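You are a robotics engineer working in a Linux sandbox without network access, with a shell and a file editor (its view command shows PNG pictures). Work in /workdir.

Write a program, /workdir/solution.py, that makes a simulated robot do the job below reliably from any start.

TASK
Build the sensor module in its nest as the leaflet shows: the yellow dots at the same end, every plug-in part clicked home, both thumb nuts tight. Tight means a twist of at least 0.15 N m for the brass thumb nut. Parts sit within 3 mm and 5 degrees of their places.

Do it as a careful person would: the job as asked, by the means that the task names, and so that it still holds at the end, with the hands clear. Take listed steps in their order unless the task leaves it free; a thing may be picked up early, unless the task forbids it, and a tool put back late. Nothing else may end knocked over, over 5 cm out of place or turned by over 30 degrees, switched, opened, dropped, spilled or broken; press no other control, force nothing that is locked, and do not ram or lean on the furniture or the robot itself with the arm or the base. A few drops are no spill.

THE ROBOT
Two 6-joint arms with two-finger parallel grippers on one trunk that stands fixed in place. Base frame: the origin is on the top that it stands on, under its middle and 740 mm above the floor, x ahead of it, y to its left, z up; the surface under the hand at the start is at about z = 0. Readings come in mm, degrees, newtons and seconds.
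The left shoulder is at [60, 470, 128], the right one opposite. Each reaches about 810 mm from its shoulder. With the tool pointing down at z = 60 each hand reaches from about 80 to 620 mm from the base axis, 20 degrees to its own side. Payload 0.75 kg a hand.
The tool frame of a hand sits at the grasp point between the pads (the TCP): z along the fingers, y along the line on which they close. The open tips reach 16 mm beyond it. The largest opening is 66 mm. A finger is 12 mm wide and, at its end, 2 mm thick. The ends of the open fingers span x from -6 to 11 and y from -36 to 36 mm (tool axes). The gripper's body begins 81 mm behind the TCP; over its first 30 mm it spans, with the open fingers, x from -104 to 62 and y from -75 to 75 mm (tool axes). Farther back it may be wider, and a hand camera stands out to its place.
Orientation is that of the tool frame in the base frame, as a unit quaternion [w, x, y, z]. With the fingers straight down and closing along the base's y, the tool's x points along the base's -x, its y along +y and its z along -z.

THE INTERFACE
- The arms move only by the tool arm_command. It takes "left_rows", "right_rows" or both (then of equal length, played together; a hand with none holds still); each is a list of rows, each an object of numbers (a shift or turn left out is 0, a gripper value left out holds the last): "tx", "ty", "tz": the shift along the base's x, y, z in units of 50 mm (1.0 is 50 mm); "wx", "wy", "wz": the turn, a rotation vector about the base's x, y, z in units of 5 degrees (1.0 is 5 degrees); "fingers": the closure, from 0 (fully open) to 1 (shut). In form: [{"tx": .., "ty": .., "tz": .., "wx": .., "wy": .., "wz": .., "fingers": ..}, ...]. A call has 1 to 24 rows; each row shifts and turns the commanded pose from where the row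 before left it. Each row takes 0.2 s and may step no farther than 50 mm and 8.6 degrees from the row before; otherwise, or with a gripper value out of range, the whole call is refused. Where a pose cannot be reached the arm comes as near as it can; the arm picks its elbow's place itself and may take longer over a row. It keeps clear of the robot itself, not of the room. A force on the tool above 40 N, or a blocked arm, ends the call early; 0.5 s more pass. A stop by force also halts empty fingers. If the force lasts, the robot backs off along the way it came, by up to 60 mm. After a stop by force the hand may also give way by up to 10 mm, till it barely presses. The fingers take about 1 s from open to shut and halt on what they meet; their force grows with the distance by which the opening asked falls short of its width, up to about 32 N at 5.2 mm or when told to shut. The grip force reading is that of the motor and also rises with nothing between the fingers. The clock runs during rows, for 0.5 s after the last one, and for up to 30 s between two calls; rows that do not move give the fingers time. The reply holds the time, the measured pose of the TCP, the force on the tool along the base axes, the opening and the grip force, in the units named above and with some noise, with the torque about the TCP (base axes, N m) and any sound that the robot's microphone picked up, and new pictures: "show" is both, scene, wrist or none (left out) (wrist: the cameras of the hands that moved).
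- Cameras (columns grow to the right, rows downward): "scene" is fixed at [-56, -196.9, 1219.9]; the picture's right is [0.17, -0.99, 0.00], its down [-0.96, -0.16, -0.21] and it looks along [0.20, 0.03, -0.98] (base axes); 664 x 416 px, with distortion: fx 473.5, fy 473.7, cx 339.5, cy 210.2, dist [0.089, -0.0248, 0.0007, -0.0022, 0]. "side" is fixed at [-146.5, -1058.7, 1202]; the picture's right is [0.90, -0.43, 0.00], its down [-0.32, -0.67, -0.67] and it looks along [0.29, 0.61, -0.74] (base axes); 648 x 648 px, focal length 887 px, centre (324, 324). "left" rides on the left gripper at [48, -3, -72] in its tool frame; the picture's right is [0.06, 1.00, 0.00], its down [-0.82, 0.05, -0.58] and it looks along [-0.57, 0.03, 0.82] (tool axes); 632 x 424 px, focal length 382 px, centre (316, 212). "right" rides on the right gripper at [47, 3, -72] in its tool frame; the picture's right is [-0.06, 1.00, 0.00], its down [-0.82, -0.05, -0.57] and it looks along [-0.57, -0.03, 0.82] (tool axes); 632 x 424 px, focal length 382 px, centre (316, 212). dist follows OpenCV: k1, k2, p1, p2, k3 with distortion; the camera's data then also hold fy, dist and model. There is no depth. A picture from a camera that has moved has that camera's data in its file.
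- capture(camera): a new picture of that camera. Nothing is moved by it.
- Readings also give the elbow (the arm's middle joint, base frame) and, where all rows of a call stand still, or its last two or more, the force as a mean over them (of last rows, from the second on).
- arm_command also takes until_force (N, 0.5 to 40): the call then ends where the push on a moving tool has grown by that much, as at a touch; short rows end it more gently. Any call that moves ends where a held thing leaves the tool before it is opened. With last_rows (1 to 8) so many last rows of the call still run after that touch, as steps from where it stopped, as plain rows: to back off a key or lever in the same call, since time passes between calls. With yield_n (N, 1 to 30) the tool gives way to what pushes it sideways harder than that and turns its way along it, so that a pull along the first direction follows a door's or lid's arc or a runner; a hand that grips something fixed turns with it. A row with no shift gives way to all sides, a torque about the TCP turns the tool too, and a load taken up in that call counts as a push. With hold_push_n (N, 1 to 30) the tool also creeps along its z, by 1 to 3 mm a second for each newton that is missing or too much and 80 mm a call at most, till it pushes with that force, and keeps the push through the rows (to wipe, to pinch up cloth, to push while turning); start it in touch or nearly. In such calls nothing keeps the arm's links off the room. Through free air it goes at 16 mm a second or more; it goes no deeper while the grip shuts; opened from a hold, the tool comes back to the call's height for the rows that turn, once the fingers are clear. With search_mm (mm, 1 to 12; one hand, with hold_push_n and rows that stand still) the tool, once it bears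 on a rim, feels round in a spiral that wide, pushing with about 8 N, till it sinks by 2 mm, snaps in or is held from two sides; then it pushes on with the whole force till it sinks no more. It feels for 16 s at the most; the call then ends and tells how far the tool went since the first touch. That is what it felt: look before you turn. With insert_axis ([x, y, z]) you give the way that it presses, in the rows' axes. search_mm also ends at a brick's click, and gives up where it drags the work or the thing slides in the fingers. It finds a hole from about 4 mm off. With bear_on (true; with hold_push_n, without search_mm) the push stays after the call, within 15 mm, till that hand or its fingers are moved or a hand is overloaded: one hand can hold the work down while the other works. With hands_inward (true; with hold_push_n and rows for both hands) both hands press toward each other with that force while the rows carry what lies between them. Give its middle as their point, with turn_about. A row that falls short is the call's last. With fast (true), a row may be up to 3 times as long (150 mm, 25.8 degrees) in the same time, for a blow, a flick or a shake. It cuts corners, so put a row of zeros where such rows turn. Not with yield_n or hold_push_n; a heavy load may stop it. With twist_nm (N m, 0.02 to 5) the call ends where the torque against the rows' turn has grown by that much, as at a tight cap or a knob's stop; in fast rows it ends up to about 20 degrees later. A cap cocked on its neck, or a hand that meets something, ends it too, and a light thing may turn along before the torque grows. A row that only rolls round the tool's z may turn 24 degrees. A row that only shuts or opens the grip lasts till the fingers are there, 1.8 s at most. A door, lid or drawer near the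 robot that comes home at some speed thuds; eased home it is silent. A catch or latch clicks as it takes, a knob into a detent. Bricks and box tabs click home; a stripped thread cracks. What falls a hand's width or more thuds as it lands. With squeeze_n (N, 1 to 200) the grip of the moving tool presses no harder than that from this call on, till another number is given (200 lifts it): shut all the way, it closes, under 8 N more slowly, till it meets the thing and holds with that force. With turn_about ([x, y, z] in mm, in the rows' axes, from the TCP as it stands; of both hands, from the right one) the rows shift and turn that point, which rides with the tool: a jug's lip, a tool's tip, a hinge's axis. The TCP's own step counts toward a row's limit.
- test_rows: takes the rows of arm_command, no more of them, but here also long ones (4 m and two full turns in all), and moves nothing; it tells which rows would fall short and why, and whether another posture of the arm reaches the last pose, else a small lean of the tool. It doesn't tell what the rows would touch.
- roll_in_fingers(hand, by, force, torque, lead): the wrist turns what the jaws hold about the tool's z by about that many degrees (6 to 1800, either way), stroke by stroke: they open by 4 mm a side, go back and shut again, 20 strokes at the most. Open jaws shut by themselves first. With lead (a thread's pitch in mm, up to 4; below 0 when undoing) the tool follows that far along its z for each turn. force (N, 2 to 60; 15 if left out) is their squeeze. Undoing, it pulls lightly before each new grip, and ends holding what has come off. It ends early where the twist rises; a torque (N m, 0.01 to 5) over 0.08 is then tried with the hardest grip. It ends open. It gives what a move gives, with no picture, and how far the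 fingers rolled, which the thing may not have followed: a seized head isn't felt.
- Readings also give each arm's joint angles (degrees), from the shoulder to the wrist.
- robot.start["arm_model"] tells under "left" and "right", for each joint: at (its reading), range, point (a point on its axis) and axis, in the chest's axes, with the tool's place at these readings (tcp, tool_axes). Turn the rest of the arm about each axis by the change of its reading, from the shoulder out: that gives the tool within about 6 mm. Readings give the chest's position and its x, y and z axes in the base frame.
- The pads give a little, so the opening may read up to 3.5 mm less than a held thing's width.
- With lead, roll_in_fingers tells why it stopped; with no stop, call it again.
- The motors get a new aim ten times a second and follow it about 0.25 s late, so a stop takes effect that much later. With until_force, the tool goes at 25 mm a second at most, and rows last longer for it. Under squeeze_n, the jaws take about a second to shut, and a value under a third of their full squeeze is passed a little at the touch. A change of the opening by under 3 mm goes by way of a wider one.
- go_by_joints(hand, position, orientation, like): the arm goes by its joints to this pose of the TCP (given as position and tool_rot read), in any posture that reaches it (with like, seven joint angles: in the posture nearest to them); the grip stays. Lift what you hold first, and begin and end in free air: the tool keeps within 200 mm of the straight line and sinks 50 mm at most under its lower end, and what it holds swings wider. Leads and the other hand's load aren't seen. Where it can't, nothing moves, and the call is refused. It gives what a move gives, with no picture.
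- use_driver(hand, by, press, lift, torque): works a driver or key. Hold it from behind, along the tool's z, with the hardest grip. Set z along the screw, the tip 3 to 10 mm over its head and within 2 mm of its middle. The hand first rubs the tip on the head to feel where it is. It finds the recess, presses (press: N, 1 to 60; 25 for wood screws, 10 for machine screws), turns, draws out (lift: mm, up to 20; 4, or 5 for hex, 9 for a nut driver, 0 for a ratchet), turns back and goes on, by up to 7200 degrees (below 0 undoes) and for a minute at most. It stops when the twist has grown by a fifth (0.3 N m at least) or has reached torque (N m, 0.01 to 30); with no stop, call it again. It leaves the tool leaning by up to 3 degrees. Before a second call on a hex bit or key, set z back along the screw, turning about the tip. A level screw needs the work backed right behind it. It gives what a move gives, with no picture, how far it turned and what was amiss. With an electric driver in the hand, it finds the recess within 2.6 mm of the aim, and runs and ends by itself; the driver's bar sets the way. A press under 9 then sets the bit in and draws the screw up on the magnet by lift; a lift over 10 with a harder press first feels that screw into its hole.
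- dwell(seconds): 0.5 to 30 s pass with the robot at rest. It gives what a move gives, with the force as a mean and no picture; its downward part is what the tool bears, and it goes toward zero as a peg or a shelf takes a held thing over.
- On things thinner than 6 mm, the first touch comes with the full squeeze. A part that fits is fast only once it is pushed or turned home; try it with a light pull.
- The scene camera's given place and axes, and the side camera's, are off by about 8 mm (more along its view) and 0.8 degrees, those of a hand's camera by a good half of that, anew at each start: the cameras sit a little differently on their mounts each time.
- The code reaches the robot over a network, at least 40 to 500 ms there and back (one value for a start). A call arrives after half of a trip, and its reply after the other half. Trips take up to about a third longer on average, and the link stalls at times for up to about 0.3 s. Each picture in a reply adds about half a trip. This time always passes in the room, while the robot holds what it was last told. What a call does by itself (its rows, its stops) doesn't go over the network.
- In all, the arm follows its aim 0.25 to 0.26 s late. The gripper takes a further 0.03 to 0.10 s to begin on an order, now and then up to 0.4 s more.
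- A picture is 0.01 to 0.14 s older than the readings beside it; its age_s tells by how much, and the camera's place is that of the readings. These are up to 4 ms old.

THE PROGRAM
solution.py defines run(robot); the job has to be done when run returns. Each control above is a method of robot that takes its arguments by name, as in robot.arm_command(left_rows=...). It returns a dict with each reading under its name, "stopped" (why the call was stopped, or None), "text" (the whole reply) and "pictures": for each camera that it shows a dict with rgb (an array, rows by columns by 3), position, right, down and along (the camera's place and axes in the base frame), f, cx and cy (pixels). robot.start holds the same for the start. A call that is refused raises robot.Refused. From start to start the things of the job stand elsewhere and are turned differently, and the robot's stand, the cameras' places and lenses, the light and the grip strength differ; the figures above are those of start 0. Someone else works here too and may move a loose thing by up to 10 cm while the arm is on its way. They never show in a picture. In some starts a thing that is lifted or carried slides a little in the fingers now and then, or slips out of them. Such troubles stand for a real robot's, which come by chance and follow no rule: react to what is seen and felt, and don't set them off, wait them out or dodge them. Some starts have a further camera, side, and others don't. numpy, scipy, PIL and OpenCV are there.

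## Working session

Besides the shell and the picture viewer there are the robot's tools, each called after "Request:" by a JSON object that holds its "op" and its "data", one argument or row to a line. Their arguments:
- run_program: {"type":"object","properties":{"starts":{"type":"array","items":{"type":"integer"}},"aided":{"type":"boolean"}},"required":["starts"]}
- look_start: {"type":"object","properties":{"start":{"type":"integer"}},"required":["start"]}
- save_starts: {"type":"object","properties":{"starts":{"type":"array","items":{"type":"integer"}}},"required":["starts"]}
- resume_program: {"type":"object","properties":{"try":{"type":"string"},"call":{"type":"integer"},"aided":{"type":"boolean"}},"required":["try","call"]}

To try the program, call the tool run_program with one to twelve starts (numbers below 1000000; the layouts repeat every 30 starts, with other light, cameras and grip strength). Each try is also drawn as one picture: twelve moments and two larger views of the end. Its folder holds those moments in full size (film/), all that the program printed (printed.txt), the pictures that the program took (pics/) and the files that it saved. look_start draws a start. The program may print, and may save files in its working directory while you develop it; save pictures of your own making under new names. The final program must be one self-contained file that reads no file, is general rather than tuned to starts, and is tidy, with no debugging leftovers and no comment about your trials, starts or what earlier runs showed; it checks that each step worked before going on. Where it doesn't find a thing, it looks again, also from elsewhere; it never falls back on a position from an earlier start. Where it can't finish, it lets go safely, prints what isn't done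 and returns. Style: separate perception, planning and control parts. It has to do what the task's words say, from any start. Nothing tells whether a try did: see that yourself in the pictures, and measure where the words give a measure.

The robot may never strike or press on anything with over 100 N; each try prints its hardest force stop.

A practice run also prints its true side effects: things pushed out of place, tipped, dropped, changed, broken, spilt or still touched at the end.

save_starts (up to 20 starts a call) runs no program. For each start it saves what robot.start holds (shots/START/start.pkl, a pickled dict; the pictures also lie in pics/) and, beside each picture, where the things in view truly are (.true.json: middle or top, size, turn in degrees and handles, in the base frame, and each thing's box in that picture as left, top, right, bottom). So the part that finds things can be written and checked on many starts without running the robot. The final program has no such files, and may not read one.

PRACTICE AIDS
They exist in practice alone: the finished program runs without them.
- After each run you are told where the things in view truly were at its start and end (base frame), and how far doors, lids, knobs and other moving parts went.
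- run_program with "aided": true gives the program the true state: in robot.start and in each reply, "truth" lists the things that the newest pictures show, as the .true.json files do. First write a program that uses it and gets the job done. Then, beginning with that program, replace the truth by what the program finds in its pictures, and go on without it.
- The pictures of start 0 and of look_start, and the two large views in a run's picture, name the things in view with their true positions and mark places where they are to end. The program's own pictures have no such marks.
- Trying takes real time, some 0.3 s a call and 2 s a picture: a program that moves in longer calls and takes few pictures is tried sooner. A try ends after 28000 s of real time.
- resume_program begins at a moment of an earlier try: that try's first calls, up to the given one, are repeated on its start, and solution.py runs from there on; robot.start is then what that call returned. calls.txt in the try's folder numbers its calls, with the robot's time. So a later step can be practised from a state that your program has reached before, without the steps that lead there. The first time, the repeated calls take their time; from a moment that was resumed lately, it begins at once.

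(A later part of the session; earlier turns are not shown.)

```bash
cd /workdir && cat src/f2_handle.py src/f3_fit.py src/g_job.py
```

```text
# =============================================================================
# Control: taking parts, carrying them and putting them down
# =============================================================================

class Handler(Mover):
    """Handles one part at a time; `grasp` is the pose of the held part in the tool frame."""

    def __init__(self, robot):
        super().__init__(robot)
        self.held = self.hold = self.grasp = self.imprint = None

    def reach(self, arm, target, tolerance=0.4, tries=3):
        """Steps to a pose until the readings show it; height counts less than the sideways miss."""
        for _ in range(tries):
            arm.step(target)
            miss = difference(target, arm.tool)
            if norm(miss[:3] * [1, 1, 0.4]) < tolerance and norm(miss[3:]) < 1.5 * tolerance:
                break

    def take(self, thing, hold):
        """Grips a thing and lifts it."""
        arm, way = hold.arm, rising(hold.tool)
        tips = apply(hold.tool, finger_points(hold.width, hold.opening))[:, 2].min()
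        top = apply(thing.frame, GRIPS[thing.kind][0][2])[2] + 5 if thing.kind in LARGE else thing.corners[:, 2].max()
        height = max(top, tips + 10) + 10 + 10 * (thing.kind == "cover") - tips
        self.hover(arm, shifted(hold.tool, way * height), opening=hold.opening, rest=1, look=True)
        fit = refit(arm.shot().view(), thing, self.bench.without(thing))
        if fit.support < 0.3:
            raise Setback(f"the {thing.kind} isn't where it was seen")
        if thing.kind != "cover" or norm(thing.at(fit.frame).middle - thing.middle) > 4:
            frame = nearest_likeness(thing.kind, fit.frame, thing.frame)
            hold, thing.frame = replace(hold, tool=frame @ inverse(thing.frame) @ hold.tool), frame
        tool = settled(hold.tool, hold.width, self.terrain(thing))
        self.reach(arm, shifted(tool, way * (height - 6)), 0.8, 2)
        self.reach(arm, tool, 0.7, 2)
        arm.grip(0.0, look=True)
        if not hold.width - 4.5 < arm.width < hold.width + 2:
            raise Setback(f"the fingers closed to {arm.width:.0f} mm on the {thing.kind}")
        self.held, self.hold, self.grasp = thing, hold, pinched(thing.kind, inverse(arm.tool) @ thing.frame)
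        self.bench.loose.remove(thing)
        thing.frame, thing.light = arm.tool @ self.grasp, 1.0 if thing.kind in LARGE else 0.65
        self.imprint = None if thing.kind in LARGE else Imprint(arm.shot(), thing)
        arm.travel([arm.solve(shifted(tool, way * 30))], stride=12, rest=1, look=True)
        self.check_grasp(arm.shot(), refine=True)

    def still_holding(self):
        return self.hold.arm.width > self.hold.width - 4.5

    def check_grasp(self, shot, refine=False):
        """Measures how the part sits in the fingers."""
        thing, tool = self.held, shot.tool
        motion, likeness = self.imprint.follow(shot) if self.imprint else (np.eye(4), 1.0)
        thing.frame = tool @ motion @ self.grasp
        if refine or not self.imprint:
            fit = fit_in_hand(shot, thing, self.bench.things)
            thing.frame, likeness = fit.frame, likeness if self.imprint else fit.support
        if likeness < 0.2 or not self.still_holding():
            raise Setback(f"the {thing.kind} has slipped")
        self.grasp, self.imprint = inverse(tool) @ thing.frame, self.imprint and Imprint(shot, thing)

    def tool_for(self, goal, like):
        """The tool's pose, near a planned one, that gives the held part a pose."""
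        return nearest_likeness(self.held.kind, goal, like @ self.grasp) @ inverse(self.grasp)

    def load(self):
        """Points on the held part, in the tool frame."""
        return apply(self.grasp, spanned(Thing(self.held.kind, np.eye(4))))

    def carry(self, arm, tool):
        """Takes the held part to a pose of the tool and looks."""
        self.hover(arm, tool, self.load(), rest=1, look=True)
        return arm.shot()

    def lift_off(self, arm, opening):
        """Opens the fingers, lifts them off and looks."""
        arm.grip(opening)
        arm.travel([arm.solve(shifted(arm.tool, rising(arm.tool) * 28))], stride=12, rest=1, look=True)

    def let_go(self, arm, opening):
        """Leaves the held thing where it is, as a loose one."""
        thing, self.held = self.held, None
        thing.frame, thing.light = arm.tool @ self.grasp, 1.0
        self.bench.loose.append(thing)
        self.lift_off(arm, opening)
        return thing

    def tool_on_bench(self, move):
        """The tool's pose that rests the held part on the bench, as nearly in the planned way as the hand can."""
        planned, wanted = move.give.tool, self.tool_for(move.goal, move.give.tool)
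        step = difference(wanted, planned)
        tool = stepped(planned, step * min(15 / (norm(step[3:]) + 1e-6), 1))
        lowest = min(apply(tool, self.load())[:, 2].min(),
                     apply(tool, finger_points(move.give.width, move.give.opening))[:, 2].min() - 0.5)
        return shifted(tool, -Z * lowest)

    def put_down(self, move, checked=True):
        """Stands the held part on the bench."""
        arm = move.give.arm
        shot = self.carry(arm, shifted(self.tool_on_bench(move), Z * 22))
        if checked:
            self.check_grasp(shot)
        tool = self.tool_on_bench(move)
        self.reach(arm, shifted(tool, Z * 4), 0.8, 2)
        arm.step(shifted(tool, -Z * 1.5), free=False)
        thing = self.let_go(arm, move.give.opening)
        thing.frame = nearest_likeness(thing.kind, move.goal, thing.frame)
        return thing

    def free_hand(self):
        """After a setback: lets go of what isn't held properly, notes what has fallen, and lifts the hand."""
        arm = self.active
        if self.held is not None and not self.still_holding():
            thing, self.held = self.held, None
            place = apply(arm.tool @ self.grasp, thing.solid.middle)
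            thing.frame, thing.light = shifted(thing.frame, (place - thing.middle) * [1, 1, 0]), 1.0
            thing.frame = shifted(thing.frame, -Z * thing.corners[:, 2].min())
            self.bench.loose.append(thing)
        if self.held is None and arm.width < OPEN - 5:
            arm.grip(arm.width + 8)
        if arm.command is None:
            with contextlib.suppress(Setback):
                arm.play([{"tz": 0.3}] * int(np.clip((150 - arm.tool[2, 3]) / 15, 1, 5)))
            arm.anchor()
# =============================================================================
# Control: putting parts in their seats
# =============================================================================

TIGHT = 0.15
LONG_STROKE, SHORT_STROKE, STROKES_TO_SEAT = 64.0, 40.0, 36
# where to try for a seat, from the place that the picture gives: along and across the module
TRIALS = ((0, 0), (0, 0), (1.5, 0), (-1.5, 0), (0, 1.5), (0, -1.5), (3, 0), (-3, 0))
# parts that hide their seats when held, and from how high the empty hand looks at those beforehand
HIDING = {"board": 70, "cover": 80, "nut": 45}
MOST_LEAN = 3.8


def height_over(arm, home):
    return arm.tool[2, 3] - home[2, 3]


def plumb(arm, home, height):
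    """The pose at a height over `home`, but sideways where the tool is now."""
    return shifted(home, (arm.tool - home)[:3, 3] * [1, 1, 0] + Z * height)


class Fitter(Handler):
    """Puts the held part in its seat; `home` is always the tool's pose with the part seated."""

    def sight(self, shot, seat):
        """The pose of a seat as it shows in a picture."""
        base = self.bench.built_in(seat.on)
        others = [*self.bench.things, *[self.held] * (self.held is not None)]
        pivot = pose((base.frame @ seat.frame)[:3, 3])
        fit = fit_thing(shot.view(), base, (2, 2, 1, 0.4, 0.4, 0.6), others, pivot, (16, 8, 4))
        if fit.support < 0.2:
            raise Setback(f"the place of the {seat.kind} isn't seen")
        return fit.frame @ seat.frame

    def line_up(self, shot, move, seat):
        """Finds `home` from a picture that is taken with the part over its seat."""
        self.check_grasp(shot)
        move.goal = move.goal if seat.kind in HIDING else self.sight(shot, seat)
        home = self.tool_for(move.goal, shot.tool)
        astray = difference(home, move.give.tool)
        if norm(astray[3:]) > 20 or astray[2] < -4 \
                or self.terrain().room(shifted(home, Z * 2), move.give.width, move.give.width + 4) < 0:
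            raise Setback(f"the {seat.kind} has shifted too far in the fingers")
        return home

    def enter(self, arm, home, seat, aside):
        """Lowers the part at a place; where it bears on a rim, rubs it lightly in a spiral. Tells if it went in."""
        aim = shifted(home, self.bench.built_in(seat.on).frame[:3, :2] @ aside)
        plugged = seat.on == "board"
        deep, inside = max(seat.entry - 9, 0 if plugged else -1), seat.entry - (2.8 if plugged else 4.8)
        self.reach(arm, shifted(aim, Z * (seat.entry + 2.5)))
        arm.trace([(shifted(aim, Z * height), 0) for height in np.linspace(seat.entry, deep, 4)])
        if height_over(arm, home) > inside:
            centre, radius = plumb(arm, home, height_over(arm, home) - 1.5), 2.2 if plugged else 3.0
            spiral = [shifted(centre, radius * min(0.3 + k / 10, 1) * turn(Z * 45 * k)[:, 0]) for k in range(17)]
            arm.trace([(tool, 1.0) for tool in [*spiral, centre]] + [(plumb(arm, home, deep), 0)] * 2)
        if not self.still_holding():
            raise Setback(f"the {seat.kind} has slipped")
        return height_over(arm, home) < inside + 1.0 * plugged and (not plugged or norm((arm.tool - aim)[:2, 3]) < 3.5)

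    def press(self, arm, home, rim):
        """Presses the part into its socket harder and harder, till it snaps; not if it stays as high as the rim."""
        start = plumb(arm, home, 0)
        for force in (4, 7, 10, 13, 17):
            if "snap" in arm.heard or norm((arm.tool - start)[:2, 3]) > 3 or force > 7 and height_over(arm, home) > rim:
                break
            tool = shifted(start, Z * (height_over(arm, home) - 1.5))
            arm.trace([(tool, force - 1.5), (tool, force)])
        arm.step(arm.tool, free=False)

    def lower(self, arm, home):
        """Slides the part down its posts or studs; tells if it got to their foot."""
        for _ in range(4):
            arm.trace([(plumb(arm, home, height), 0) for height in np.linspace(height_over(arm, home), -2, 4)[1:]])
            if height_over(arm, home) < 2.5:
                break
        return height_over(arm, home) < 3.6

    def push_home(self, arm, home, seat, trial):
        """One attempt to seat the held part; a plug-in part is home only once it is heard to snap."""
        arm.heard = ""
        entered = self.enter(arm, home, seat, TRIALS[trial])
        if seat.on != "board":
            return entered and self.lower(arm, home)
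        if entered:
            self.press(arm, home, 3.0 + 0.3 * min(trial, 3))
        return "snap" in arm.heard

    def install(self, move, seat):
        """Seats the held part, lets go and makes sure that it is there."""
        arm, thing = move.give.arm, self.held
        shot = self.carry(arm, shifted(self.tool_for(move.goal, move.give.tool), Z * (seat.entry + 12)))
        for trial in range(len(TRIALS)):
            home = self.line_up(shot, move, seat)
            if self.push_home(arm, home, seat, trial):
                break
            arm.travel([arm.solve(plumb(arm, home, seat.entry + 12))], stride=8, rest=1, look=True)
            shot = arm.shot()
        else:
            raise Setback(f"the {seat.kind} doesn't go in")
        gripping = arm.tool
        self.let_go(arm, move.give.opening)
        if seat.on == "board":
            self.straighten(arm, gripping, move.give.opening, thing, seat)
        else:
            self.confirm(arm.shot(), thing, nearest_likeness(thing.kind, move.goal, thing.frame))
        self.count_in(thing, seat)

    def confirm(self, shot, thing, goal):
        """Makes sure by a picture that a part is in its seat."""
        fit = fit_thing(shot.view(), thing.at(goal), (2, 2, 1, 1.5, 1.5, 2), self.bench.without(thing))
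        miss = difference(fit.frame @ pose(thing.solid.middle), goal @ pose(thing.solid.middle))
        if fit.support < 0.27 or norm(miss[:2]) > 4 or miss[2] > 3:
            raise Setback(f"the {thing.kind} doesn't sit right")

    def straighten(self, arm, gripping, opening, thing, seat):
        """Looks at a part that has snapped in; while it leans, grips it again and rocks it upright."""
        for vigour in (1.0, 1.5, 2.0):
            shot = arm.shot()
            thing.frame = self.sight(shot, seat)
            fit, lean = lean_in_socket(shot.view(), thing, self.bench.without(thing))
            if abs(lean) < MOST_LEAN or fit.support < 0.25:
                return
            pivot = thing.frame @ pose(Z * NOSE / 2)
            self.reach(arm, gripping, 0.7, 2)
            arm.grip(0.0)
            tools = [pivot @ pose(rotation=turn(Y * -lean * vigour * share)) @ inverse(pivot) @ arm.tool for share in (0.5, 1, 1)]
            arm.trace([(tool, 3.0) for tool in tools])
            arm.step(arm.tool, free=False)
            self.lift_off(arm, opening)

    def count_in(self, thing, seat):
        """Notes a part as built in."""
        base = self.bench.built_in(seat.on)
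        self.held, self.hold.arm.heard = None, ""
        self.bench.loose = [other for other in self.bench.loose if other is not thing]
        if seat.kind == "cover":
            self.bench.built = [Thing("module", base.frame)]
        else:
            self.bench.built.append(Thing(thing.kind, base.frame @ seat.frame))

    def tighten(self, seat):
        """Runs a nut down its stud in light strokes, then turns it with a full grip until its twist stops the hand."""
        module = self.bench.built_in(seat.on).frame
        place = (module @ seat.frame)[:3, 3]
        arms = sorted(self.arms, key=lambda arm: arm is not self.active)
        arm, tool = screwing_pose(arms, place, place - module[:3, 3])
        wide, light, full = fingers_row(NUT_WIDTH + 6), fingers_row(NUT_WIDTH - 3.5), fingers_row(0)
        self.hover(arm, shifted(tool, Z * 45), opening=NUT_WIDTH + 10, rest=1, look=True)
        tool = shifted(tool, (self.sight(arm.shot(), seat)[:3, 3] - place) * [1, 1, 0])
        self.reach(arm, shifted(tool, Z * 20), 0.8, 2)
        self.reach(arm, tool, 0.7, 2)
        for _ in range(STROKES_TO_SEAT // 2):
            arm.play([row for _ in range(2) for row in (
                wide, *arm.rewind_rows(tool, -LONG_STROKE / 2), STILL, light, *arm.roll_rows(LONG_STROKE), STILL)])
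            if arm.width < NUT_WIDTH - 3.2:
                raise Setback("the fingers lost the nut")
        for _ in range(20):
            arm.play([wide, *arm.rewind_rows(tool @ pose(-2.5 * X), -SHORT_STROKE / 2), STILL, STILL, full])
            if arm.wring(SHORT_STROKE, TIGHT):
                break
        else:
            raise Setback("the nut doesn't get tight")
        for _ in range(3):
            back = wrapped(heading(arm.tool[:3, 0]) - heading(tool[:3, 0])) - SHORT_STROKE / 2
            arm.play([wide, *arm.roll_rows(back), STILL, STILL, full, *arm.roll_rows(SHORT_STROKE, 12.0), STILL])
        self.free_hand()
        self.bench.built[-1].frame[2, 3] = NUT_SEAT
# =============================================================================
# The job
# =============================================================================

class Job(Fitter):
    def __init__(self, robot):
        super().__init__(robot)
        self.steps = leaflet_steps()

    def plan(self, thing, takes, seat, straight=True):
        terrain = self.terrain(thing)
        goal = self.bench.built_in(seat.on).frame @ seat.frame
        return plan_move(self.arms, thing.kind, takes, goal, terrain, free_spots(self.bench, terrain), straight)

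    def bring(self, thing, seat, failed):
        """Brings a part to its seat, by way of the bench where it must be grasped anew."""
        for _ in range(4):
            takes = holds(self.arms, thing, self.terrain(thing))
            for key, hold in takes.items():
                hold.cost += 2.0 * sum(key[:2] == other[:2] and abs(wrapped(key[2] - other[2])) < 7 for other in failed)
            move = self.plan(thing, takes, seat)
            if move.final and seat.kind in HIDING:
                self.hover(move.give.arm, shifted(move.give.tool, Z * HIDING[seat.kind]), opening=OPEN, rest=1, look=True)
                move.goal = self.sight(move.give.arm.shot(), seat)
            failed.append(move.take.key)
            self.take(thing, move.take)
            failed.pop()
            if move.final:
                return self.install(move, seat)
            thing = self.put_down(move)
        raise Setback(f"the {thing.kind} doesn't come to rest as planned")

    def recover(self, seat):
        """Leaves the working hand empty and free; a part that it still holds goes back on the bench."""
        for _ in range(3):
            with contextlib.suppress(Setback, self.robot.Refused):
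                self.free_hand()
                if self.held is not None:
                    self.put_down(self.plan(self.held, {self.hold.key: self.hold}, seat, straight=False), checked=False)
                return
        raise LookupError("the hand can't be freed")

    def fill(self, seat):
        """Does one step of the leaflet, trying again after setbacks."""
        failed, awkward = [], []
        for _ in range(10):
            self.active.heard = ""
            try:
                thing = self.find(seat.kind, awkward)
                awkward.append(thing.middle)
                return self.bring(thing, seat, failed)
            except (Setback, self.robot.Refused) as setback:
                print(f"{seat.kind}: {setback}")
                if seat.on == "board" and "snap" in self.active.heard:
                    self.count_in(thing, seat)
                    return self.recover(seat)
                self.recover(seat)
        raise LookupError(f"the {seat.kind} can't be put in")

    def fasten(self, seat):
        """Tightens a nut that is on its stud, trying again after setbacks."""
        for _ in range(3):
            try:
                return self.tighten(seat)
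            except (Setback, self.robot.Refused) as setback:
                print(f"nut: {setback}")
                self.recover(seat)
        raise LookupError("the nut can't be tightened")

    def build(self):
        self.survey()
        while self.steps:
            self.fill(self.steps[0])
            if self.steps[0].kind == "nut":
                self.fasten(self.steps[0])
            self.steps.pop(0)

    def finish(self):
        """Takes the hands clear of the work."""
        with contextlib.suppress(Setback, self.robot.Refused):
            self.free_hand()
            self.fly(self.active, stance(self.active, *PARKED), opening=OPEN)


def run(robot):
    job = Job(robot)
    try:
        job.build()
    except (LookupError, Setback) as trouble:
        print(f"Stopped: {trouble}. Not done: {', '.join(seat.kind for seat in job.steps)}.")
    job.finish()
```

```bash
cd /workdir && cat src/c5_parts.py src/c5b_held.py src/c6_bench.py src/c4_calibration.py
```

```text
# =============================================================================
# Perception: the small parts
# =============================================================================

KINDS_OF_COLOUR = {"red": ("red card",), "blue": ("blue card",), "green": ("plug",),
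                   "warm": ("fuse", "nut", "yellow card"), "white": ("spacer", "relay")}
ROUND = ("spacer", "nut")
FAN = np.array([[np.cos(a), np.sin(a)] for a in np.radians(np.arange(0, 360, 15))]).T


def resting_turns(kind):
    """The ways in which a part can rest, the steadiest first: its turn, its period in yaw, and the rarity."""
    upright, side, end, head = np.eye(3), turn(Y * 90), turn(X * 90), turn(Y * 180)
    if kind == "spacer":
        return [(upright, 15, 0), (side, 180, 1)]
    if kind == "nut":
        return [(upright, 15, 0), (head, 15, 3), (side, 360, 2), (turn(Y * 51), 360, 2)]
    if kind == "fuse":
        return [(side, 360, 0), (upright, 180, 5), (end, 360, 5), (head, 180, 5)]
    if kind in CARD_COLOURS:
        return [(side, 360, 1), (upright, 180, 0), (end, 360, 3), (head, 180, 3)]
    return [(upright, 180, 0), (side, 360, 1), (end, 360, 1), (head, 180, 3)]


def resting(kind, rotation, x, y, floor):
    """The pose of a part with its middle over a place and its lowest corner on a floor."""
    solid = SHAPES[kind]
    middle = rotation @ solid.middle
    return pose((x - middle[0], y - middle[1], floor - (solid.corners @ rotation[2]).min()), rotation)


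def floor_under(point, things):
    return TRAY_TOP if any(t.kind == "tray" and t.distance([*point[:2], 4])[0] < 0 for t in things) else 0.0


@dataclass
class Blob:
    colour: str
    pixels: np.ndarray
    place: np.ndarray
    floor: float
    range: float


def find_blobs(view, large):
    """Patches of a part's colour and size that none of the large things accounts for."""
    masks, blobs = colour_masks(view.smooth), []
    for colour in KINDS_OF_COLOUR:
        mask = cv2.morphologyEx((masks[colour] & ~view.hidden).astype(np.uint8), cv2.MORPH_OPEN, np.ones((2, 2), np.uint8))
        count, labels, stats, centres = cv2.connectedComponentsWithStats(
            cv2.morphologyEx(mask, cv2.MORPH_CLOSE, np.ones((5, 5), np.uint8)))
        for label in np.flatnonzero(stats[1:, 4] >= 12) + 1:
            floor = floor_under(view.at_height(centres[label], 18.0), large)
            place = view.at_height(centres[label], floor + 10.0)
            scale = view.depth(place) / view.focal
            if not (50 < stats[label, 4] * scale ** 2 < 1900 and stats[label, 2:4].max() * scale < 62):
                continue
            pixels = np.argwhere(labels == label)[:, ::-1]
            hiding = [thing for thing in large if thing.kind != "tray"]
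            covered = cast(hiding, view.eye, view.rays(pixels[::len(pixels) // 30 + 1]))[3] >= 0
            ring = np.round(view.project(place * [1, 1, 0] + 36 * np.c_[FAN.T, 0 * FAN[0]])).astype(int)
            ring = ring[view.sees(ring)]
            if covered.mean() < 0.6 and (floor > 0 or masks["bench"][ring[:, 1], ring[:, 0]].sum() > 0.3 * len(ring)):
                whole = view.sees(pixels[:, None] + 2 * CUBE[::2, :2]).all()
                slant = max(angle_between(view.eye - place, Z) - 35, 0)
                blobs.append(Blob(colour, pixels, place, floor, norm(view.eye - place) + 10 * slant + 500 * (not whole)))
    return blobs


def guesses(view, blob, kind):
    """For each way of resting, the poses whose coloured outline is most like the blob: misfit, rarity and thing."""
    solid = SHAPES[kind]
    coloured = np.concatenate([hull for hull, piece in zip(solid.hulls, solid.pieces)
                               if piece.colour == solid.pieces[0].colour])
    extents = (blob.pixels @ FAN).max(0) + 0.5
    for rotation, period, rarity in resting_turns(kind):
        ranked = []
        for yaw in range(0, period, 15):
            frame = resting(kind, turn(Z * yaw) @ rotation, *blob.place[:2], blob.floor)
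            misses = extents - (view.project(apply(frame, coloured)) @ FAN).max(0)
            shift = FAN @ misses * 2 / len(misses)
            middle = apply(frame, solid.middle)
            frame = shifted(frame, view.at_height(view.project(middle) + shift, middle[2]) - middle)
            ranked.append((np.std(misses - shift @ FAN) + 0.3 * abs(misses.mean()), yaw, frame))
        ranked.sort(key=lambda entry: entry[0])
        taken = []
        for miss, yaw, frame in ranked:
            if len(taken) < max(period // 90, 1) and all(abs(wrapped(yaw - other, period)) > 50 for other in taken):
                taken.append(yaw)
                yield miss * view.depth(blob.place) / view.focal, rarity, Thing(kind, frame)


def unlikeness(view, thing, others, pixels):
    """How badly the picture agrees at these pixels with the thing being there; each face has its own shading."""
    _, colour, gloss, owner = cast([thing, *others], view.eye, view.rays(pixels))
    steps = contrast(view.smooth[pixels[:, 1], pixels[:, 0]], colour)
    faces = np.unique((colour / 12).round() @ [1, 32, 1024], return_inverse=True)[1]
    means = np.stack([np.bincount(faces, step) for step in steps.T], 1) / np.bincount(faces)[:, None]
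    leeway = np.where(owner[:, None] == 0, [0.35, 0.3, 0.2, 0.45], [0.25, 0.1, 0.1, 0.1])
    leeway[gloss, 0] = 0.7
    steps -= 0.9 * means[faces].clip(-leeway, leeway)
    return float((np.linalg.norm(steps, axis=1) - 0.08).clip(0, 0.6).mean())


def surroundings(view, middle, radius):
    size = radius * view.focal / view.depth(middle)
    steps = np.linspace(-size, size, 36)
    grid = np.stack(np.meshgrid(steps, steps), -1).reshape(-1, 2)
    pixels = np.round(grid[np.hypot(*grid.T) <= size] + view.project(middle)).astype(int)
    return pixels[view.sees(pixels)]


RESTING, LEANING = (4, 4, 0.7, 0.7, 0.7, 10), (4, 4, 4, 7, 7, 5)


def identify(view, blob, others, kinds=None, tries=10):
    """The part that a blob most likely is, in its likeliest pose."""
    options = sorted((guess for kind in kinds or KINDS_OF_COLOUR[blob.colour] for guess in guesses(view, blob, kind)),
                     key=lambda guess: guess[0] + 0.3 * guess[1])
    others = overlapping(view, options[0][2], others, 30)
    pixels = surroundings(view, blob.place, norm(options[0][2].solid.high - options[0][2].solid.low) / 2 + 1)
    results = []
    for miss, rarity, thing in options[:tries]:
        if miss < 2 * options[0][0] + 1.5:
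            fit = fit_thing(view, thing, RESTING, others, reaches=(6, 4))
            thing = Thing(thing.kind, fit.frame)
            thing.doubt = unlikeness(view, thing, others, pixels) + 0.08 * (1 - fit.support) + 0.01 * rarity
            thing.seen_from = blob.range
            results.append(thing)
    return min(results, key=lambda thing: thing.doubt)


def refit(view, thing, others):
    """A part's exact pose in a near view: resting as it was, or leaning if the picture says so."""
    flat = fit_thing(view, thing, RESTING, others, reaches=(18, 9, 5, 4))
    leaning = fit_thing(view, thing.at(flat.frame), LEANING, others, reaches=(10, 6, 4))
    if leaning.support < flat.support + 0.04 or angle_between(leaning.frame[2, :3], flat.frame[2, :3]) < 3:
        return flat
    sight = thing.middle - view.eye
    sunk = thing.corners[:, 2].min() - thing.at(leaning.frame).corners[:, 2].min()
    leaning.frame = shifted(leaning.frame, sight * max(sunk, 0) / sight[2])
    return leaning
# =============================================================================
# Perception: the part in the fingers
# =============================================================================

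HELD_FAST, SLID = (0.8, 0.3, 0.7, 0.5, 0.8, 0.6), (4.0, 0.4, 4.0, 2.0, 10.0, 4.0)


def edge_strength(view):
    """How strong the edges across the rows and across the columns are, whichever side is the brighter."""
    logs = np.log(cv2.GaussianBlur(view.rgb.astype(np.float32), (0, 0), 1.0) + 20)
    return np.stack([np.linalg.norm(slope, axis=2).clip(0, 0.06) for slope in np.gradient(logs, axis=(0, 1))], -1)


class Imprint:
    """The look of a small held part, by which a later picture tells whether it has moved in the fingers."""

    SLIDES = np.array([(x, 0, z) for x in np.arange(-4, 4.1, 0.5) for z in np.arange(-4, 9.1, 1.0)])
    TURNS = np.arange(-42, 43, 3)

    def __init__(self, shot, thing):
        view = shot.grip_view()
        corners = view.project(thing.corners)
        columns, rows = (np.arange(int(low) - 4, int(high) + 5) for low, high in zip(corners.min(0), corners.max(0)))
        pixels = np.stack(np.meshgrid(columns, rows), -1)
        depth = cast([thing], view.eye, view.rays(pixels).reshape(-1, 3))[0].reshape(pixels.shape[:2])
        gap, nearest = ndimage.distance_transform_edt(np.isinf(depth), return_indices=True)
        chosen = np.random.default_rng(0).permutation(np.argwhere((gap <= 3) & view.sees(pixels)))[:1200]
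        pixels, depth = pixels[tuple(chosen.T)], depth[tuple(nearest)][tuple(chosen.T)]
        self.points = apply(inverse(shot.tool), view.eye + view.rays(pixels) * depth[:, None])
        strength = edge_strength(view)[pixels[:, 1], pixels[:, 0]]
        self.strength = unit((strength - strength.mean(0)).ravel())

    def follow(self, shot):
        """The part's slide and turn since then, in the tool frame, and how well the picture agrees with that."""
        view = shot.grip_view()
        camera, strength, options = inverse(view.frame) @ shot.tool, edge_strength(view), []
        slides = (self.SLIDES @ camera[:3, :3].T).astype(np.float32)
        lengths = np.linalg.norm(self.SLIDES, axis=1)
        for angle in self.TURNS:
            turned = pose(PAD, turn(Y * angle)) @ pose(-PAD)
            local = apply(camera @ turned, self.points).astype(np.float32) + slides[:, None]
            pixels = local[..., :2] * (view.focal / local[..., 2:]) + view.centre.astype(np.float32)
            now = cv2.remap(strength, pixels.astype(np.float32), None, cv2.INTER_LINEAR)
            likeness = unit((now - now.mean(1, keepdims=True)).reshape(len(now), -1)) @ self.strength
            liking = likeness - 0.04 * (lengths > 0) - 0.006 * lengths - 0.04 * (angle != 0) - 0.002 * abs(angle)
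            best = liking.argmax()
            options.append((liking[best], shifted(turned, self.SLIDES[best]), likeness[best]))
        return max(options, key=lambda option: option[0])[1:]


def fit_in_hand(shot, thing, others):
    """Refines a held thing's pose; with a large one, the picture also tells whether it has slid or turned."""
    pivot, view = shot.tool @ pose(PAD), shot.view() if thing.kind in LARGE else shot.grip_view()
    fast = fit_thing(view, thing, HELD_FAST, others, pivot, (8, 5, 4))
    slid = fit_thing(view, thing, SLID, others, pivot, (24, 12, 6, 4)) if thing.kind in LARGE else fast
    return slid if slid.support > fast.support + 0.07 else fast


def lean_in_socket(view, thing, others):
    """How a plugged-in part leans: the fit, and the angle about its own y from the pose that it should have."""
    fit = fit_thing(view, thing, (0.3, 0.3, 0.6, 1.5, 6, 1), others, thing.frame @ pose(Z * NOSE / 2))
    return fit, turn_vector(thing.frame[:3, :3].T @ fit.frame[:3, :3])[1]
# =============================================================================
# Perception: what is known of the bench
# =============================================================================

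class Bench:
    """The fixtures, the loose things and those that are built in already."""

    def __init__(self, arms):
        self.shoulders = [arm.kinematics.shoulder * [1, 1, 0] for arm in arms]
        self.fixtures = [Thing("mast", np.eye(4))] + [Thing("arm base", pose(place)) for place in self.shoulders]
        self.loose, self.built = [], []
        self.bare = self.clutter = None

    @property
    def things(self):
        return self.fixtures + self.built + self.loose

    @property
    def large(self):
        return self.fixtures + self.built + [thing for thing in self.loose if thing.kind in LARGE]

    def without(self, *some):
        return [thing for thing in self.things if not any(thing is other for other in some)]

    def of_kind(self, kind):
        return [thing for thing in self.loose if thing.kind == kind]

    def built_in(self, kind):
        return next((thing for thing in self.built if thing.kind == kind), None)

    def replace(self, kind, things):
        self.loose = [thing for thing in self.loose if thing.kind != kind] + things

    def note_large(self, kind, views):
        known = [thing for thing in self.large if thing.kind != kind]
        spread = (15, 15, 8, 8, 8, 5) if kind == "board" else (15, 15, 2, 0.5, 0.5, 5)
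        fit, view = find_large(kind, views, known, spread)
        if fit.support > 0.3:
            self.replace(kind, [Thing(kind, fit.frame if kind == "board" else levelled(fit.frame))])

    def note_ground(self, views):
        """Finds the leaflet, the bare parts of the bench and dark things that have no model."""
        ground = Mosaic(views, 0)
        leaflet = find_leaflet(ground, self.large)
        self.fixtures += [leaflet] if leaflet else []
        self.bare = ground.share["bench"] > 0.6
        dark = ground.share["dark"] > 0.7
        for thing in self.large:
            dark[ground.under(thing, 30)] = False
        self.clutter = 16 * ndimage.binary_opening(dark, np.ones((2, 2))).astype(np.uint8)

    def note_parts(self, views):
        """Takes in the small parts that the views show, unless they are known from a better view."""
        order = list(KINDS_OF_COLOUR)
        sightings = [(view, blob) for view in views for blob in find_blobs(view, self.large)
                     if min(norm(blob.place - place) for place in self.shoulders) < 700]
        for view, blob in sorted(sightings, key=lambda pair: (order.index(pair[1].colour), pair[1].range)):
            sight = view.eye + np.outer(view.depth(blob.place) + np.arange(-24, 25, 4), view.rays(blob.pixels.mean(0)))
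            near = [thing for thing in self.loose if thing.kind not in LARGE and thing.distance(sight).min() < 6]
            stale = [thing for thing in near if thing.kind in KINDS_OF_COLOUR[blob.colour] and blob.range < 0.8 * thing.seen_from]
            if len(stale) < len(near) and not stale:
                continue
            thing = identify(view, blob, self.without(*stale))
            if thing.doubt < 0.45:
                self.loose = [other for other in self.loose if other not in stale] + [thing]
# =============================================================================
# Perception: the joints' true zeros, from views of the nest
# =============================================================================

def levelled(frame):
    return flat_pose(*frame[:2, 3], 0, heading(frame[:3, 0]))


class Calibration:
    """Finds the joint offsets of both arms, and the nest's place, that make all views of it agree."""

    OFFSET_SPREAD = np.array([1.2, 0.4, 0.4, 2.5, 2.5, 2.5])
    VIEW_SPREAD = np.array([0.5, 0.5, 0.6, 0.35, 0.35, 0.12])

    def __init__(self, arms):
        self.arms, self.sightings, self.nest = arms, [], None

    def add(self, shot, fit):
        """Takes in a fit of the nest made with the present offsets."""
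        middle = fit.frame @ pose(SHAPES["nest"].middle)
        doubt = np.linalg.inv(fit.information + 1e-4 * np.eye(6)) + np.diag(self.VIEW_SPREAD ** 2)
        self.sightings.append((shot, inverse(shot.tool) @ middle, np.linalg.cholesky(np.linalg.inv(doubt)).T))
        if self.nest is None:
            self.nest = levelled(fit.frame)

    def misses(self, unknowns):
        offsets = dict(zip(self.arms, unknowns[:12].reshape(2, 6)))
        middle = flat_pose(*unknowns[12:14], 0, unknowns[14]) @ pose(SHAPES["nest"].middle)
        rows = [weights @ difference(shot.arm.kinematics.forward(shot.reading + offsets[shot.arm]) @ seen, middle)
                for shot, seen, weights in self.sightings]
        return np.concatenate(rows + [offset / self.OFFSET_SPREAD for offset in offsets.values()])

    def solve(self):
        start = np.r_[self.arms[0].offsets, self.arms[1].offsets, self.nest[:2, 3], heading(self.nest[:3, 0])]
        start = least_squares(self.misses, start, max_nfev=6).x
        unknowns = least_squares(self.misses, start, loss="soft_l1", f_scale=2.0, max_nfev=8).x
        self.arms[0].offsets, self.arms[1].offsets = unknowns[:12].reshape(2, 6)
        self.nest = flat_pose(*unknowns[12:14], 0, unknowns[14])
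```

```bash
cd /workdir && cat src/a_geometry.py src/b1_solid.py src/b2_models.py | head -380
```

```text
import contextlib
import functools
import itertools
from dataclasses import dataclass, field, replace

import cv2
import numpy as np
from scipy import ndimage
from scipy.optimize import least_squares
from scipy.spatial.transform import Rotation


class Setback(Exception):
    """A step didn't work; it may be tried again."""


# =============================================================================
# Geometry: poses are 4 x 4 matrices, lengths are in mm, angles in degrees
# =============================================================================

X, Y, Z = np.eye(3)


def turn(vector):
    """The rotation matrix of a rotation vector."""
    return cv2.Rodrigues(np.radians(np.asarray(vector, float)))[0]


def turn_vector(matrix):
    return Rotation.from_matrix(matrix).as_rotvec(degrees=True)


def pose(position=(0, 0, 0), rotation=None):
    result = np.eye(4)
    result[:3, 3] = position
    if rotation is not None:
        result[:3, :3] = rotation
    return result


def flat_pose(x, y, z, yaw):
    return pose((x, y, z), turn(Z * yaw))


def twist_pose(twist):
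    """The pose for a shift (first three numbers) and a rotation vector (last three)."""
    return pose(twist[:3], turn(twist[3:]))


def inverse(frame):
    return pose(-frame[:3, :3].T @ frame[:3, 3], frame[:3, :3].T)


def apply(frame, points):
    return np.asarray(points, float) @ frame[:3, :3].T + frame[:3, 3]


def shifted(frame, shift):
    return pose(shift) @ frame


def difference(target, frame):
    """Shift and rotation vector, in the outer axes, that lead from frame to target."""
    return np.r_[target[:3, 3] - frame[:3, 3], turn_vector(target[:3, :3] @ frame[:3, :3].T)]


def stepped(frame, step):
    """The frame after a shift and a turn about its own origin, both in the outer axes."""
    return pose(frame[:3, 3] + step[:3], turn(step[3:]) @ frame[:3, :3])


def norm(vector):
    return float(np.linalg.norm(vector))


def unit(vectors):
    vectors = np.asarray(vectors, float)
    return vectors / np.maximum(np.linalg.norm(vectors, axis=-1, keepdims=True), 1e-9)


def angle_between(a, b):
    return float(np.degrees(np.arccos(np.clip(unit(a) @ unit(b), -1, 1))))


def swing(a, b):
    """The least rotation that takes the direction a to the direction b."""
    return turn(unit(np.cross(a, b)) * angle_between(a, b))


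def heading(vector):
    return float(np.degrees(np.arctan2(vector[1], vector[0])))


def wrapped(angle, period=360.0):
    return (angle + period / 2) % period - period / 2


def tool_down(yaw=0.0, pitch=0.0, roll=0.0):
    """A tool orientation: pointing down, then tipped ahead (pitch) and aside (roll), then turned."""
    return turn(Z * yaw) @ turn(Y * -pitch) @ turn(X * roll) @ np.diag([-1.0, 1.0, -1.0])
# =============================================================================
# Shapes: things are unions of boxes and upright cylinders
# =============================================================================

BENCH, FINGER = (95, 128, 160), (30, 32, 36)
CUBE = np.array(list(itertools.product((-1, 1), repeat=3)), float)
DRUM = np.array([[np.cos(a), np.sin(a), z] for a in np.radians(np.arange(0, 360, 22.5)) for z in (-1, 1)])


@dataclass
class Piece:
    centre: tuple
    half: tuple
    colour: tuple
    round: bool = False
    gloss: bool = False
    traced: bool = True


def box(length, width, bottom, top, colour, x=0.0, y=0.0, **flags):
    return Piece((x, y, (bottom + top) / 2), (length / 2, width / 2, (top - bottom) / 2), colour, **flags)


def cylinder(diameter, bottom, top, colour, x=0.0, y=0.0, **flags):
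    return box(diameter, diameter, bottom, top, colour, x, y, round=True, **flags)


def moved(pieces, shift):
    return [Piece(tuple(np.add(p.centre, shift)), p.half, p.colour, p.round, p.gloss, p.traced) for p in pieces]


class Solid:
    def __init__(self, pieces):
        self.pieces = pieces
        self.centre = np.array([p.centre for p in pieces], float)
        self.half = np.array([p.half for p in pieces], float)
        self.colour = np.array([p.colour for p in pieces], float)
        self.round = np.array([p.round for p in pieces])
        self.gloss = np.array([p.gloss for p in pieces])
        self.low, self.high = (self.centre - self.half).min(0), (self.centre + self.half).max(0)
        self.middle = (self.low + self.high) / 2
        self.hulls = [centre + half * (DRUM if piece.round else CUBE)
                      for piece, centre, half in zip(pieces, self.centre, self.half)]
        self.corners = np.concatenate(self.hulls)

    def cast(self, eye, rays):
        """Depth, piece number and surface normal where rays from the eye enter the solid."""
        rays = np.where(np.abs(rays) < 1e-9, 1e-9, rays).astype(np.float32)
        start = (eye - self.centre).astype(np.float32)
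        middle = -start / rays[:, None]
        span = self.half.astype(np.float32) / np.abs(rays[:, None])
        enter, leave = middle - span, middle + span
        if self.round.any():
            flat = start[self.round, :2].astype(float)
            square = (rays[:, :2].astype(float) ** 2).sum(1, keepdims=True)
            closest = -(rays[:, :2] @ flat.T) / square
            chord = closest ** 2 - ((flat ** 2).sum(1) - self.half[self.round, 0] ** 2) / square
            chord = np.where(chord > 0, np.sqrt(np.abs(chord)), -1.0)
            enter[:, self.round, :2] = (closest - chord)[..., None]
            leave[:, self.round, :2] = (closest + chord)[..., None]
        depth = enter.max(2)
        depth[(depth > leave.min(2)) | (depth < 0)] = np.inf
        piece = depth.argmin(1)
        rows = np.arange(len(rays))
        depth = depth[rows, piece]
        face = enter[rows, piece].argmax(1)
        normal = -np.eye(3)[face] * np.sign(rays)
        mantle = self.round[piece] & (face < 2) & np.isfinite(depth)
        normal[mantle] = unit((start[piece[mantle]] + depth[mantle, None] * rays[mantle]) * [1, 1, 0])
        return depth, piece, normal

    def edges(self, eye, spacing):
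        """Points, directions and piece numbers along the edges, `spacing` radians apart for the eye."""
        points, tangents, numbers = [], [], []
        for number, piece in enumerate(self.pieces):
            if not piece.traced:
                continue
            centre, half = self.centre[number], self.half[number]
            gap = spacing * max(norm(np.maximum(np.abs(eye - centre) - half, 0)), 40.0)
            for where, way in (cylinder_edges if piece.round else box_edges)(eye - centre, half, gap):
                points.append(centre + where)
                tangents.append(np.broadcast_to(way, where.shape))
                numbers.append(np.full(len(where), number))
        return np.concatenate(points), np.concatenate(tangents), np.concatenate(numbers)

    def distance(self, points):
        """How far points lie outside the solid (below zero inside)."""
        offset = np.abs(np.asarray(points)[:, None] - self.centre)
        offset[:, self.round, 0] = np.hypot(offset[:, self.round, 0], offset[:, self.round, 1])
        offset -= self.half
        offset[:, self.round, 1] = -1e3
        return (np.linalg.norm(offset.clip(0), axis=2) + offset.max(2).clip(max=0)).min(1)


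def spaced(half, gap):
    count = int(2 * half / gap + 0.3)
    return (np.arange(count) - (count - 1) / 2) * (2 * half / (count + 0.5))


def box_edges(eye, half, gap):
    facing = np.where(np.abs(eye) > half, np.sign(eye), 0)
    for axis in range(3):
        a, b = (axis + 1) % 3, (axis + 2) % 3
        steps = spaced(half[axis], gap)
        for side_a, side_b in itertools.product((-1, 1), repeat=2):
            thin_twin = any(half[k] < 0.3 and side != facing[k] for k, side in ((a, side_a), (b, side_b)))
            if (facing[a] == side_a or facing[b] == side_b) and not thin_twin:
                where = np.zeros((len(steps), 3))
                where[:, axis], where[:, a], where[:, b] = steps, side_a * half[a], side_b * half[b]
                yield where, np.eye(3)[axis]


def cylinder_edges(eye, half, gap):
    angles = np.linspace(0, 2 * np.pi, max(6, int(2 * np.pi * half[0] / gap)), endpoint=False)
    ring = np.stack([np.cos(angles), np.sin(angles), 0 * angles], 1)
    for end in ((-1, 1) if half[2] > 0.3 else (np.sign(eye[2]),)):
        yield half[0] * ring + end * half[2] * Z, np.cross(Z, ring)
    distance = np.hypot(eye[0], eye[1])
    if distance > half[0]:
        for side in (-1, 1):
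            angle = np.arctan2(eye[1], eye[0]) + side * np.arccos(half[0] / distance)
            yield half[0] * np.array([np.cos(angle), np.sin(angle), 0]) + spaced(half[2], gap)[:, None] * Z, Z
# =============================================================================
# Shapes: the things of the job. The module's x runs from the yellow dot to the far end
# =============================================================================

PLATE_TOP = 6.0
HOUSING_TOP = PLATE_TOP + 22.0
POST_TOP, STUD_TOP = HOUSING_TOP + 21.5, HOUSING_TOP + 19.6
POSTS = [(x, y) for x in (-83.0, 83.0) for y in (-15.0, 15.0)]
STUDS = (-132.5, 132.5)
SPACER_HEIGHT, PCB, SOCKET_TOP, NOSE = 14.0, 1.6, 8.6, 6.0
EAR, THREAD_TOP, NUT_SEAT = 3.0, HOUSING_TOP + 11.0, HOUSING_TOP + 5.0
TRAY_TOP, HOLDER_TOP = 8.0, 15.0

BLACK, SLATE, STEEL, WHITE = (40, 40, 42), (64, 64, 66), (170, 170, 172), (212, 212, 207)
HOUSING_GREY, DOT, GREEN, BRASS = (140, 152, 152), (220, 182, 36), (60, 160, 90), (170, 135, 40)
SMOKY = (115, 130, 132)
CARD_COLOURS = {"red card": (185, 50, 45), "blue card": (45, 85, 190), "yellow card": (218, 178, 36)}

# kind, place along the board, outer size and colour
SOCKETS = [("plug", -66.5, 13.8, 29.5, (40, 130, 65)), ("fuse", -47.5, 8.4, 24.7, (50, 50, 52)),
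           ("fuse", -28.5, 8.4, 24.7, (50, 50, 52)), ("relay", -9.5, 15.0, 29.0, (195, 195, 190)),
           ("red card", 9.5, 8.9, 28.8, (180, 45, 42)), ("blue card", 28.5, 8.9, 28.8, (45, 85, 185)),
           ("yellow card", 47.5, 8.9, 28.8, (210, 170, 30)), ("plug", 66.5, 13.8, 29.5, (40, 130, 65))]
# place on the tray and outer size
HOLDERS = [(0, 0, 28.8, 8.9), (0, 50, 24.7, 8.4), (0, 100, 28.8, 8.9), (0, 150, 29.5, 14.0),
           (60, 0, 24.7, 8.4), (60, 50, 29.5, 14.5), (60, 100, 29.5, 14.5), (60, 150, 28.8, 8.9)]


def plate_shape():
    pieces = [box(350, 99.5, 0, PLATE_TOP, (200, 200, 203), gloss=True)]
    for end in (-1, 1):
        pieces.append(box(11, 29.4, PLATE_TOP, PLATE_TOP + 10, BLACK, end * 154.3))
        for side in (-1, 1):
            pieces += [box(34.4, 11.7, PLATE_TOP, PLATE_TOP + 10, BLACK, end * 122.6, side * 27.8),
                       cylinder(7.5, PLATE_TOP, PLATE_TOP + 3, BLACK, end * 165.1, side * 40)]
    return Solid(pieces)


def housing_shape():
    top = HOUSING_TOP
    pieces = [box(194.4, 56.6, PLATE_TOP, top, HOUSING_GREY), box(296, 41.2, PLATE_TOP, top - 0.01, HOUSING_GREY),
              box(194.4, 56.5, top, top + 0.05, (55, 55, 55)), box(189, 51.1, top, top + 0.1, HOUSING_GREY),
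              cylinder(14.7, top, top + 0.05, DOT, -111.1)]
    pieces += [cylinder(3.9, top, POST_TOP, (75, 85, 90), x, y) for x, y in POSTS]
    pieces += [cylinder(5.8, top, STUD_TOP, (70, 75, 80), x, gloss=True) for x in STUDS]
    pieces += [box(17, 17, top - 19, top - 3, STEEL, x, -37.5, gloss=True, traced=False) for x in (46, 77)]
    return Solid(pieces)


def board_shape():
    pieces = [box(180, 45.8, 0, PCB, (40, 90, 52), gloss=True), cylinder(12.4, PCB, PCB + 0.05, DOT, -82.3)]
    pieces += [cylinder(5.2, PCB, PCB + 0.05, (90, 110, 130), x, y) for x, y in POSTS]
    return Solid(pieces + [box(length, width, PCB, SOCKET_TOP, colour, x) for _, x, length, width, colour in SOCKETS])


def hood_pieces():
    return [box(194.2, 57.4, 0, 53.6, SMOKY, gloss=True), box(191.4, 54.6, 53.6, 55, SMOKY, gloss=True),
            *(box(22.6, 16.3, 55, 55.05, WHITE, x) for x in (-81.9, 81.9))]


def cover_shape():
    ears = box(296.5, 40.3, 0, EAR, (108, 128, 142), gloss=True)
    return Solid(hood_pieces() + [ears] + [cylinder(7.5, EAR, EAR + 0.05, BENCH, x) for x in STUDS])


def module_shape():
    """The housing with the cover on it."""
    pieces = [box(194.2, 56.6, PLATE_TOP, HOUSING_TOP, SMOKY), box(296.3, 40.8, PLATE_TOP, HOUSING_TOP + EAR, SMOKY)]
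    pieces += [cylinder(5.6, HOUSING_TOP, STUD_TOP, (200, 200, 205), x) for x in STUDS]
    return Solid(pieces + moved(hood_pieces(), Z * HOUSING_TOP))


def tray_shape():
    pieces = [box(209, 218.6, 0, TRAY_TOP, SLATE, 74.7, 75.3)]
    pieces += [cylinder(3.5, TRAY_TOP, 16, BLACK, 112, y) for y in (0, 50, 100, 150)]
    return Solid(pieces + [box(length, width, TRAY_TOP, HOLDER_TOP, SLATE, x, y) for x, y, length, width in HOLDERS])


def card_shape(colour):
    pieces = [box(6.7, 27.7, 25, 31, colour), box(3, 27.7, 6.5, 25, colour), box(3, 23, 0, 6.5, DOT, gloss=True)]
    for side in (-1, 1):
        pieces += [box(1.4, 10.3, 10.5, 20.7, BLACK, side * 2.2, side * 5.7),
                   box(1.8, 6.4, 12.4, 18.8, STEEL, side * 2.4, side * -7.2, gloss=True, traced=False)]
    return Solid(pieces)


def plug_shape():
    pieces = [box(13, 28, NOSE, 23, GREEN), box(7.2, 23.4, 0, NOSE, GREEN)]
    for y in (-9.6, -3.2, 3.2, 9.6):
        pieces += [cylinder(4.4, 23, 23.05, STEEL, 0, y, gloss=True), box(13.1, 4, 10, 15, (45, 50, 48), 0, y)]
    return Solid(pieces)


def leaflet_shape():
    return Solid([box(15, 420, 0, 26 * step + 26, WHITE, 15 * step + 7.5) for step in range(10)]
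                 + [box(40, 420, 0, 260, WHITE, 170)])


def bored(pieces, diameter, height, colour):
    return Solid(pieces + [cylinder(diameter, z - 0.05, z + 0.05, colour) for z in (0, height)])


SHAPES = {
    "plate": plate_shape(), "housing": housing_shape(), "nest": Solid(plate_shape().pieces + housing_shape().pieces),
    "board": board_shape(), "cover": cover_shape(), "module": module_shape(), "tray": tray_shape(),
    "plug": plug_shape(),
    "relay": Solid([box(13.9, 28, 9, 31, WHITE), box(13.9, 28, NOSE, 9, BLACK), box(8, 22.6, 0, NOSE, BLACK)]),
    "fuse": Solid([box(8.7, 26, NOSE, 25, (205, 115, 35))]
                  + [box(2, 6.2, 0, NOSE, STEEL, 0, y, gloss=True) for y in (-6.1, 6.1)]
                  + [box(2.3, 2.3, 25, 25.05, STEEL, 0, y, gloss=True) for y in (-6.1, 6.1)]),
    "nut": bored([cylinder(23.4, 7.7, 14.8, BRASS, gloss=True), cylinder(13.6, 0, 7.7, BRASS, gloss=True),
                  cylinder(21, 14.8, 16, BRASS, gloss=True, traced=False)], 6.6, 16, (30, 20, 10)),
    "spacer": bored([cylinder(12, 0, SPACER_HEIGHT, WHITE)], 4.5, SPACER_HEIGHT, (50, 55, 60)),
    "leaflet": leaflet_shape(),
    "mast": Solid([cylinder(132, 0, 12, STEEL), cylinder(84, 0, 70, SLATE), cylinder(44, 0, 1200, SLATE)]),
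    "arm base": Solid([cylinder(222, 0, 6, BLACK), cylinder(136, 0, 160, BLACK), box(130, 100, 0, 65, BLACK, -130)]),
    **{kind: card_shape(colour) for kind, colour in CARD_COLOURS.items()},
}


@dataclass(eq=False)
class Thing:
    kind: str
    frame: np.ndarray
    doubt: float = 0.0
    seen_from: float = np.inf
    light: float = 1.0

    @property
    def solid(self):
        return SHAPES[self.kind]

    @property
    def middle(self):
        return apply(self.frame, self.solid.middle)

    @property
    def corners(self):
        return apply(self.frame, self.solid.corners)

    def at(self, frame):
        return replace(self, frame=frame)

    def distance(self, points):
        return self.solid.distance(apply(inverse(self.frame), np.reshape(points, (-1, 3))))
```

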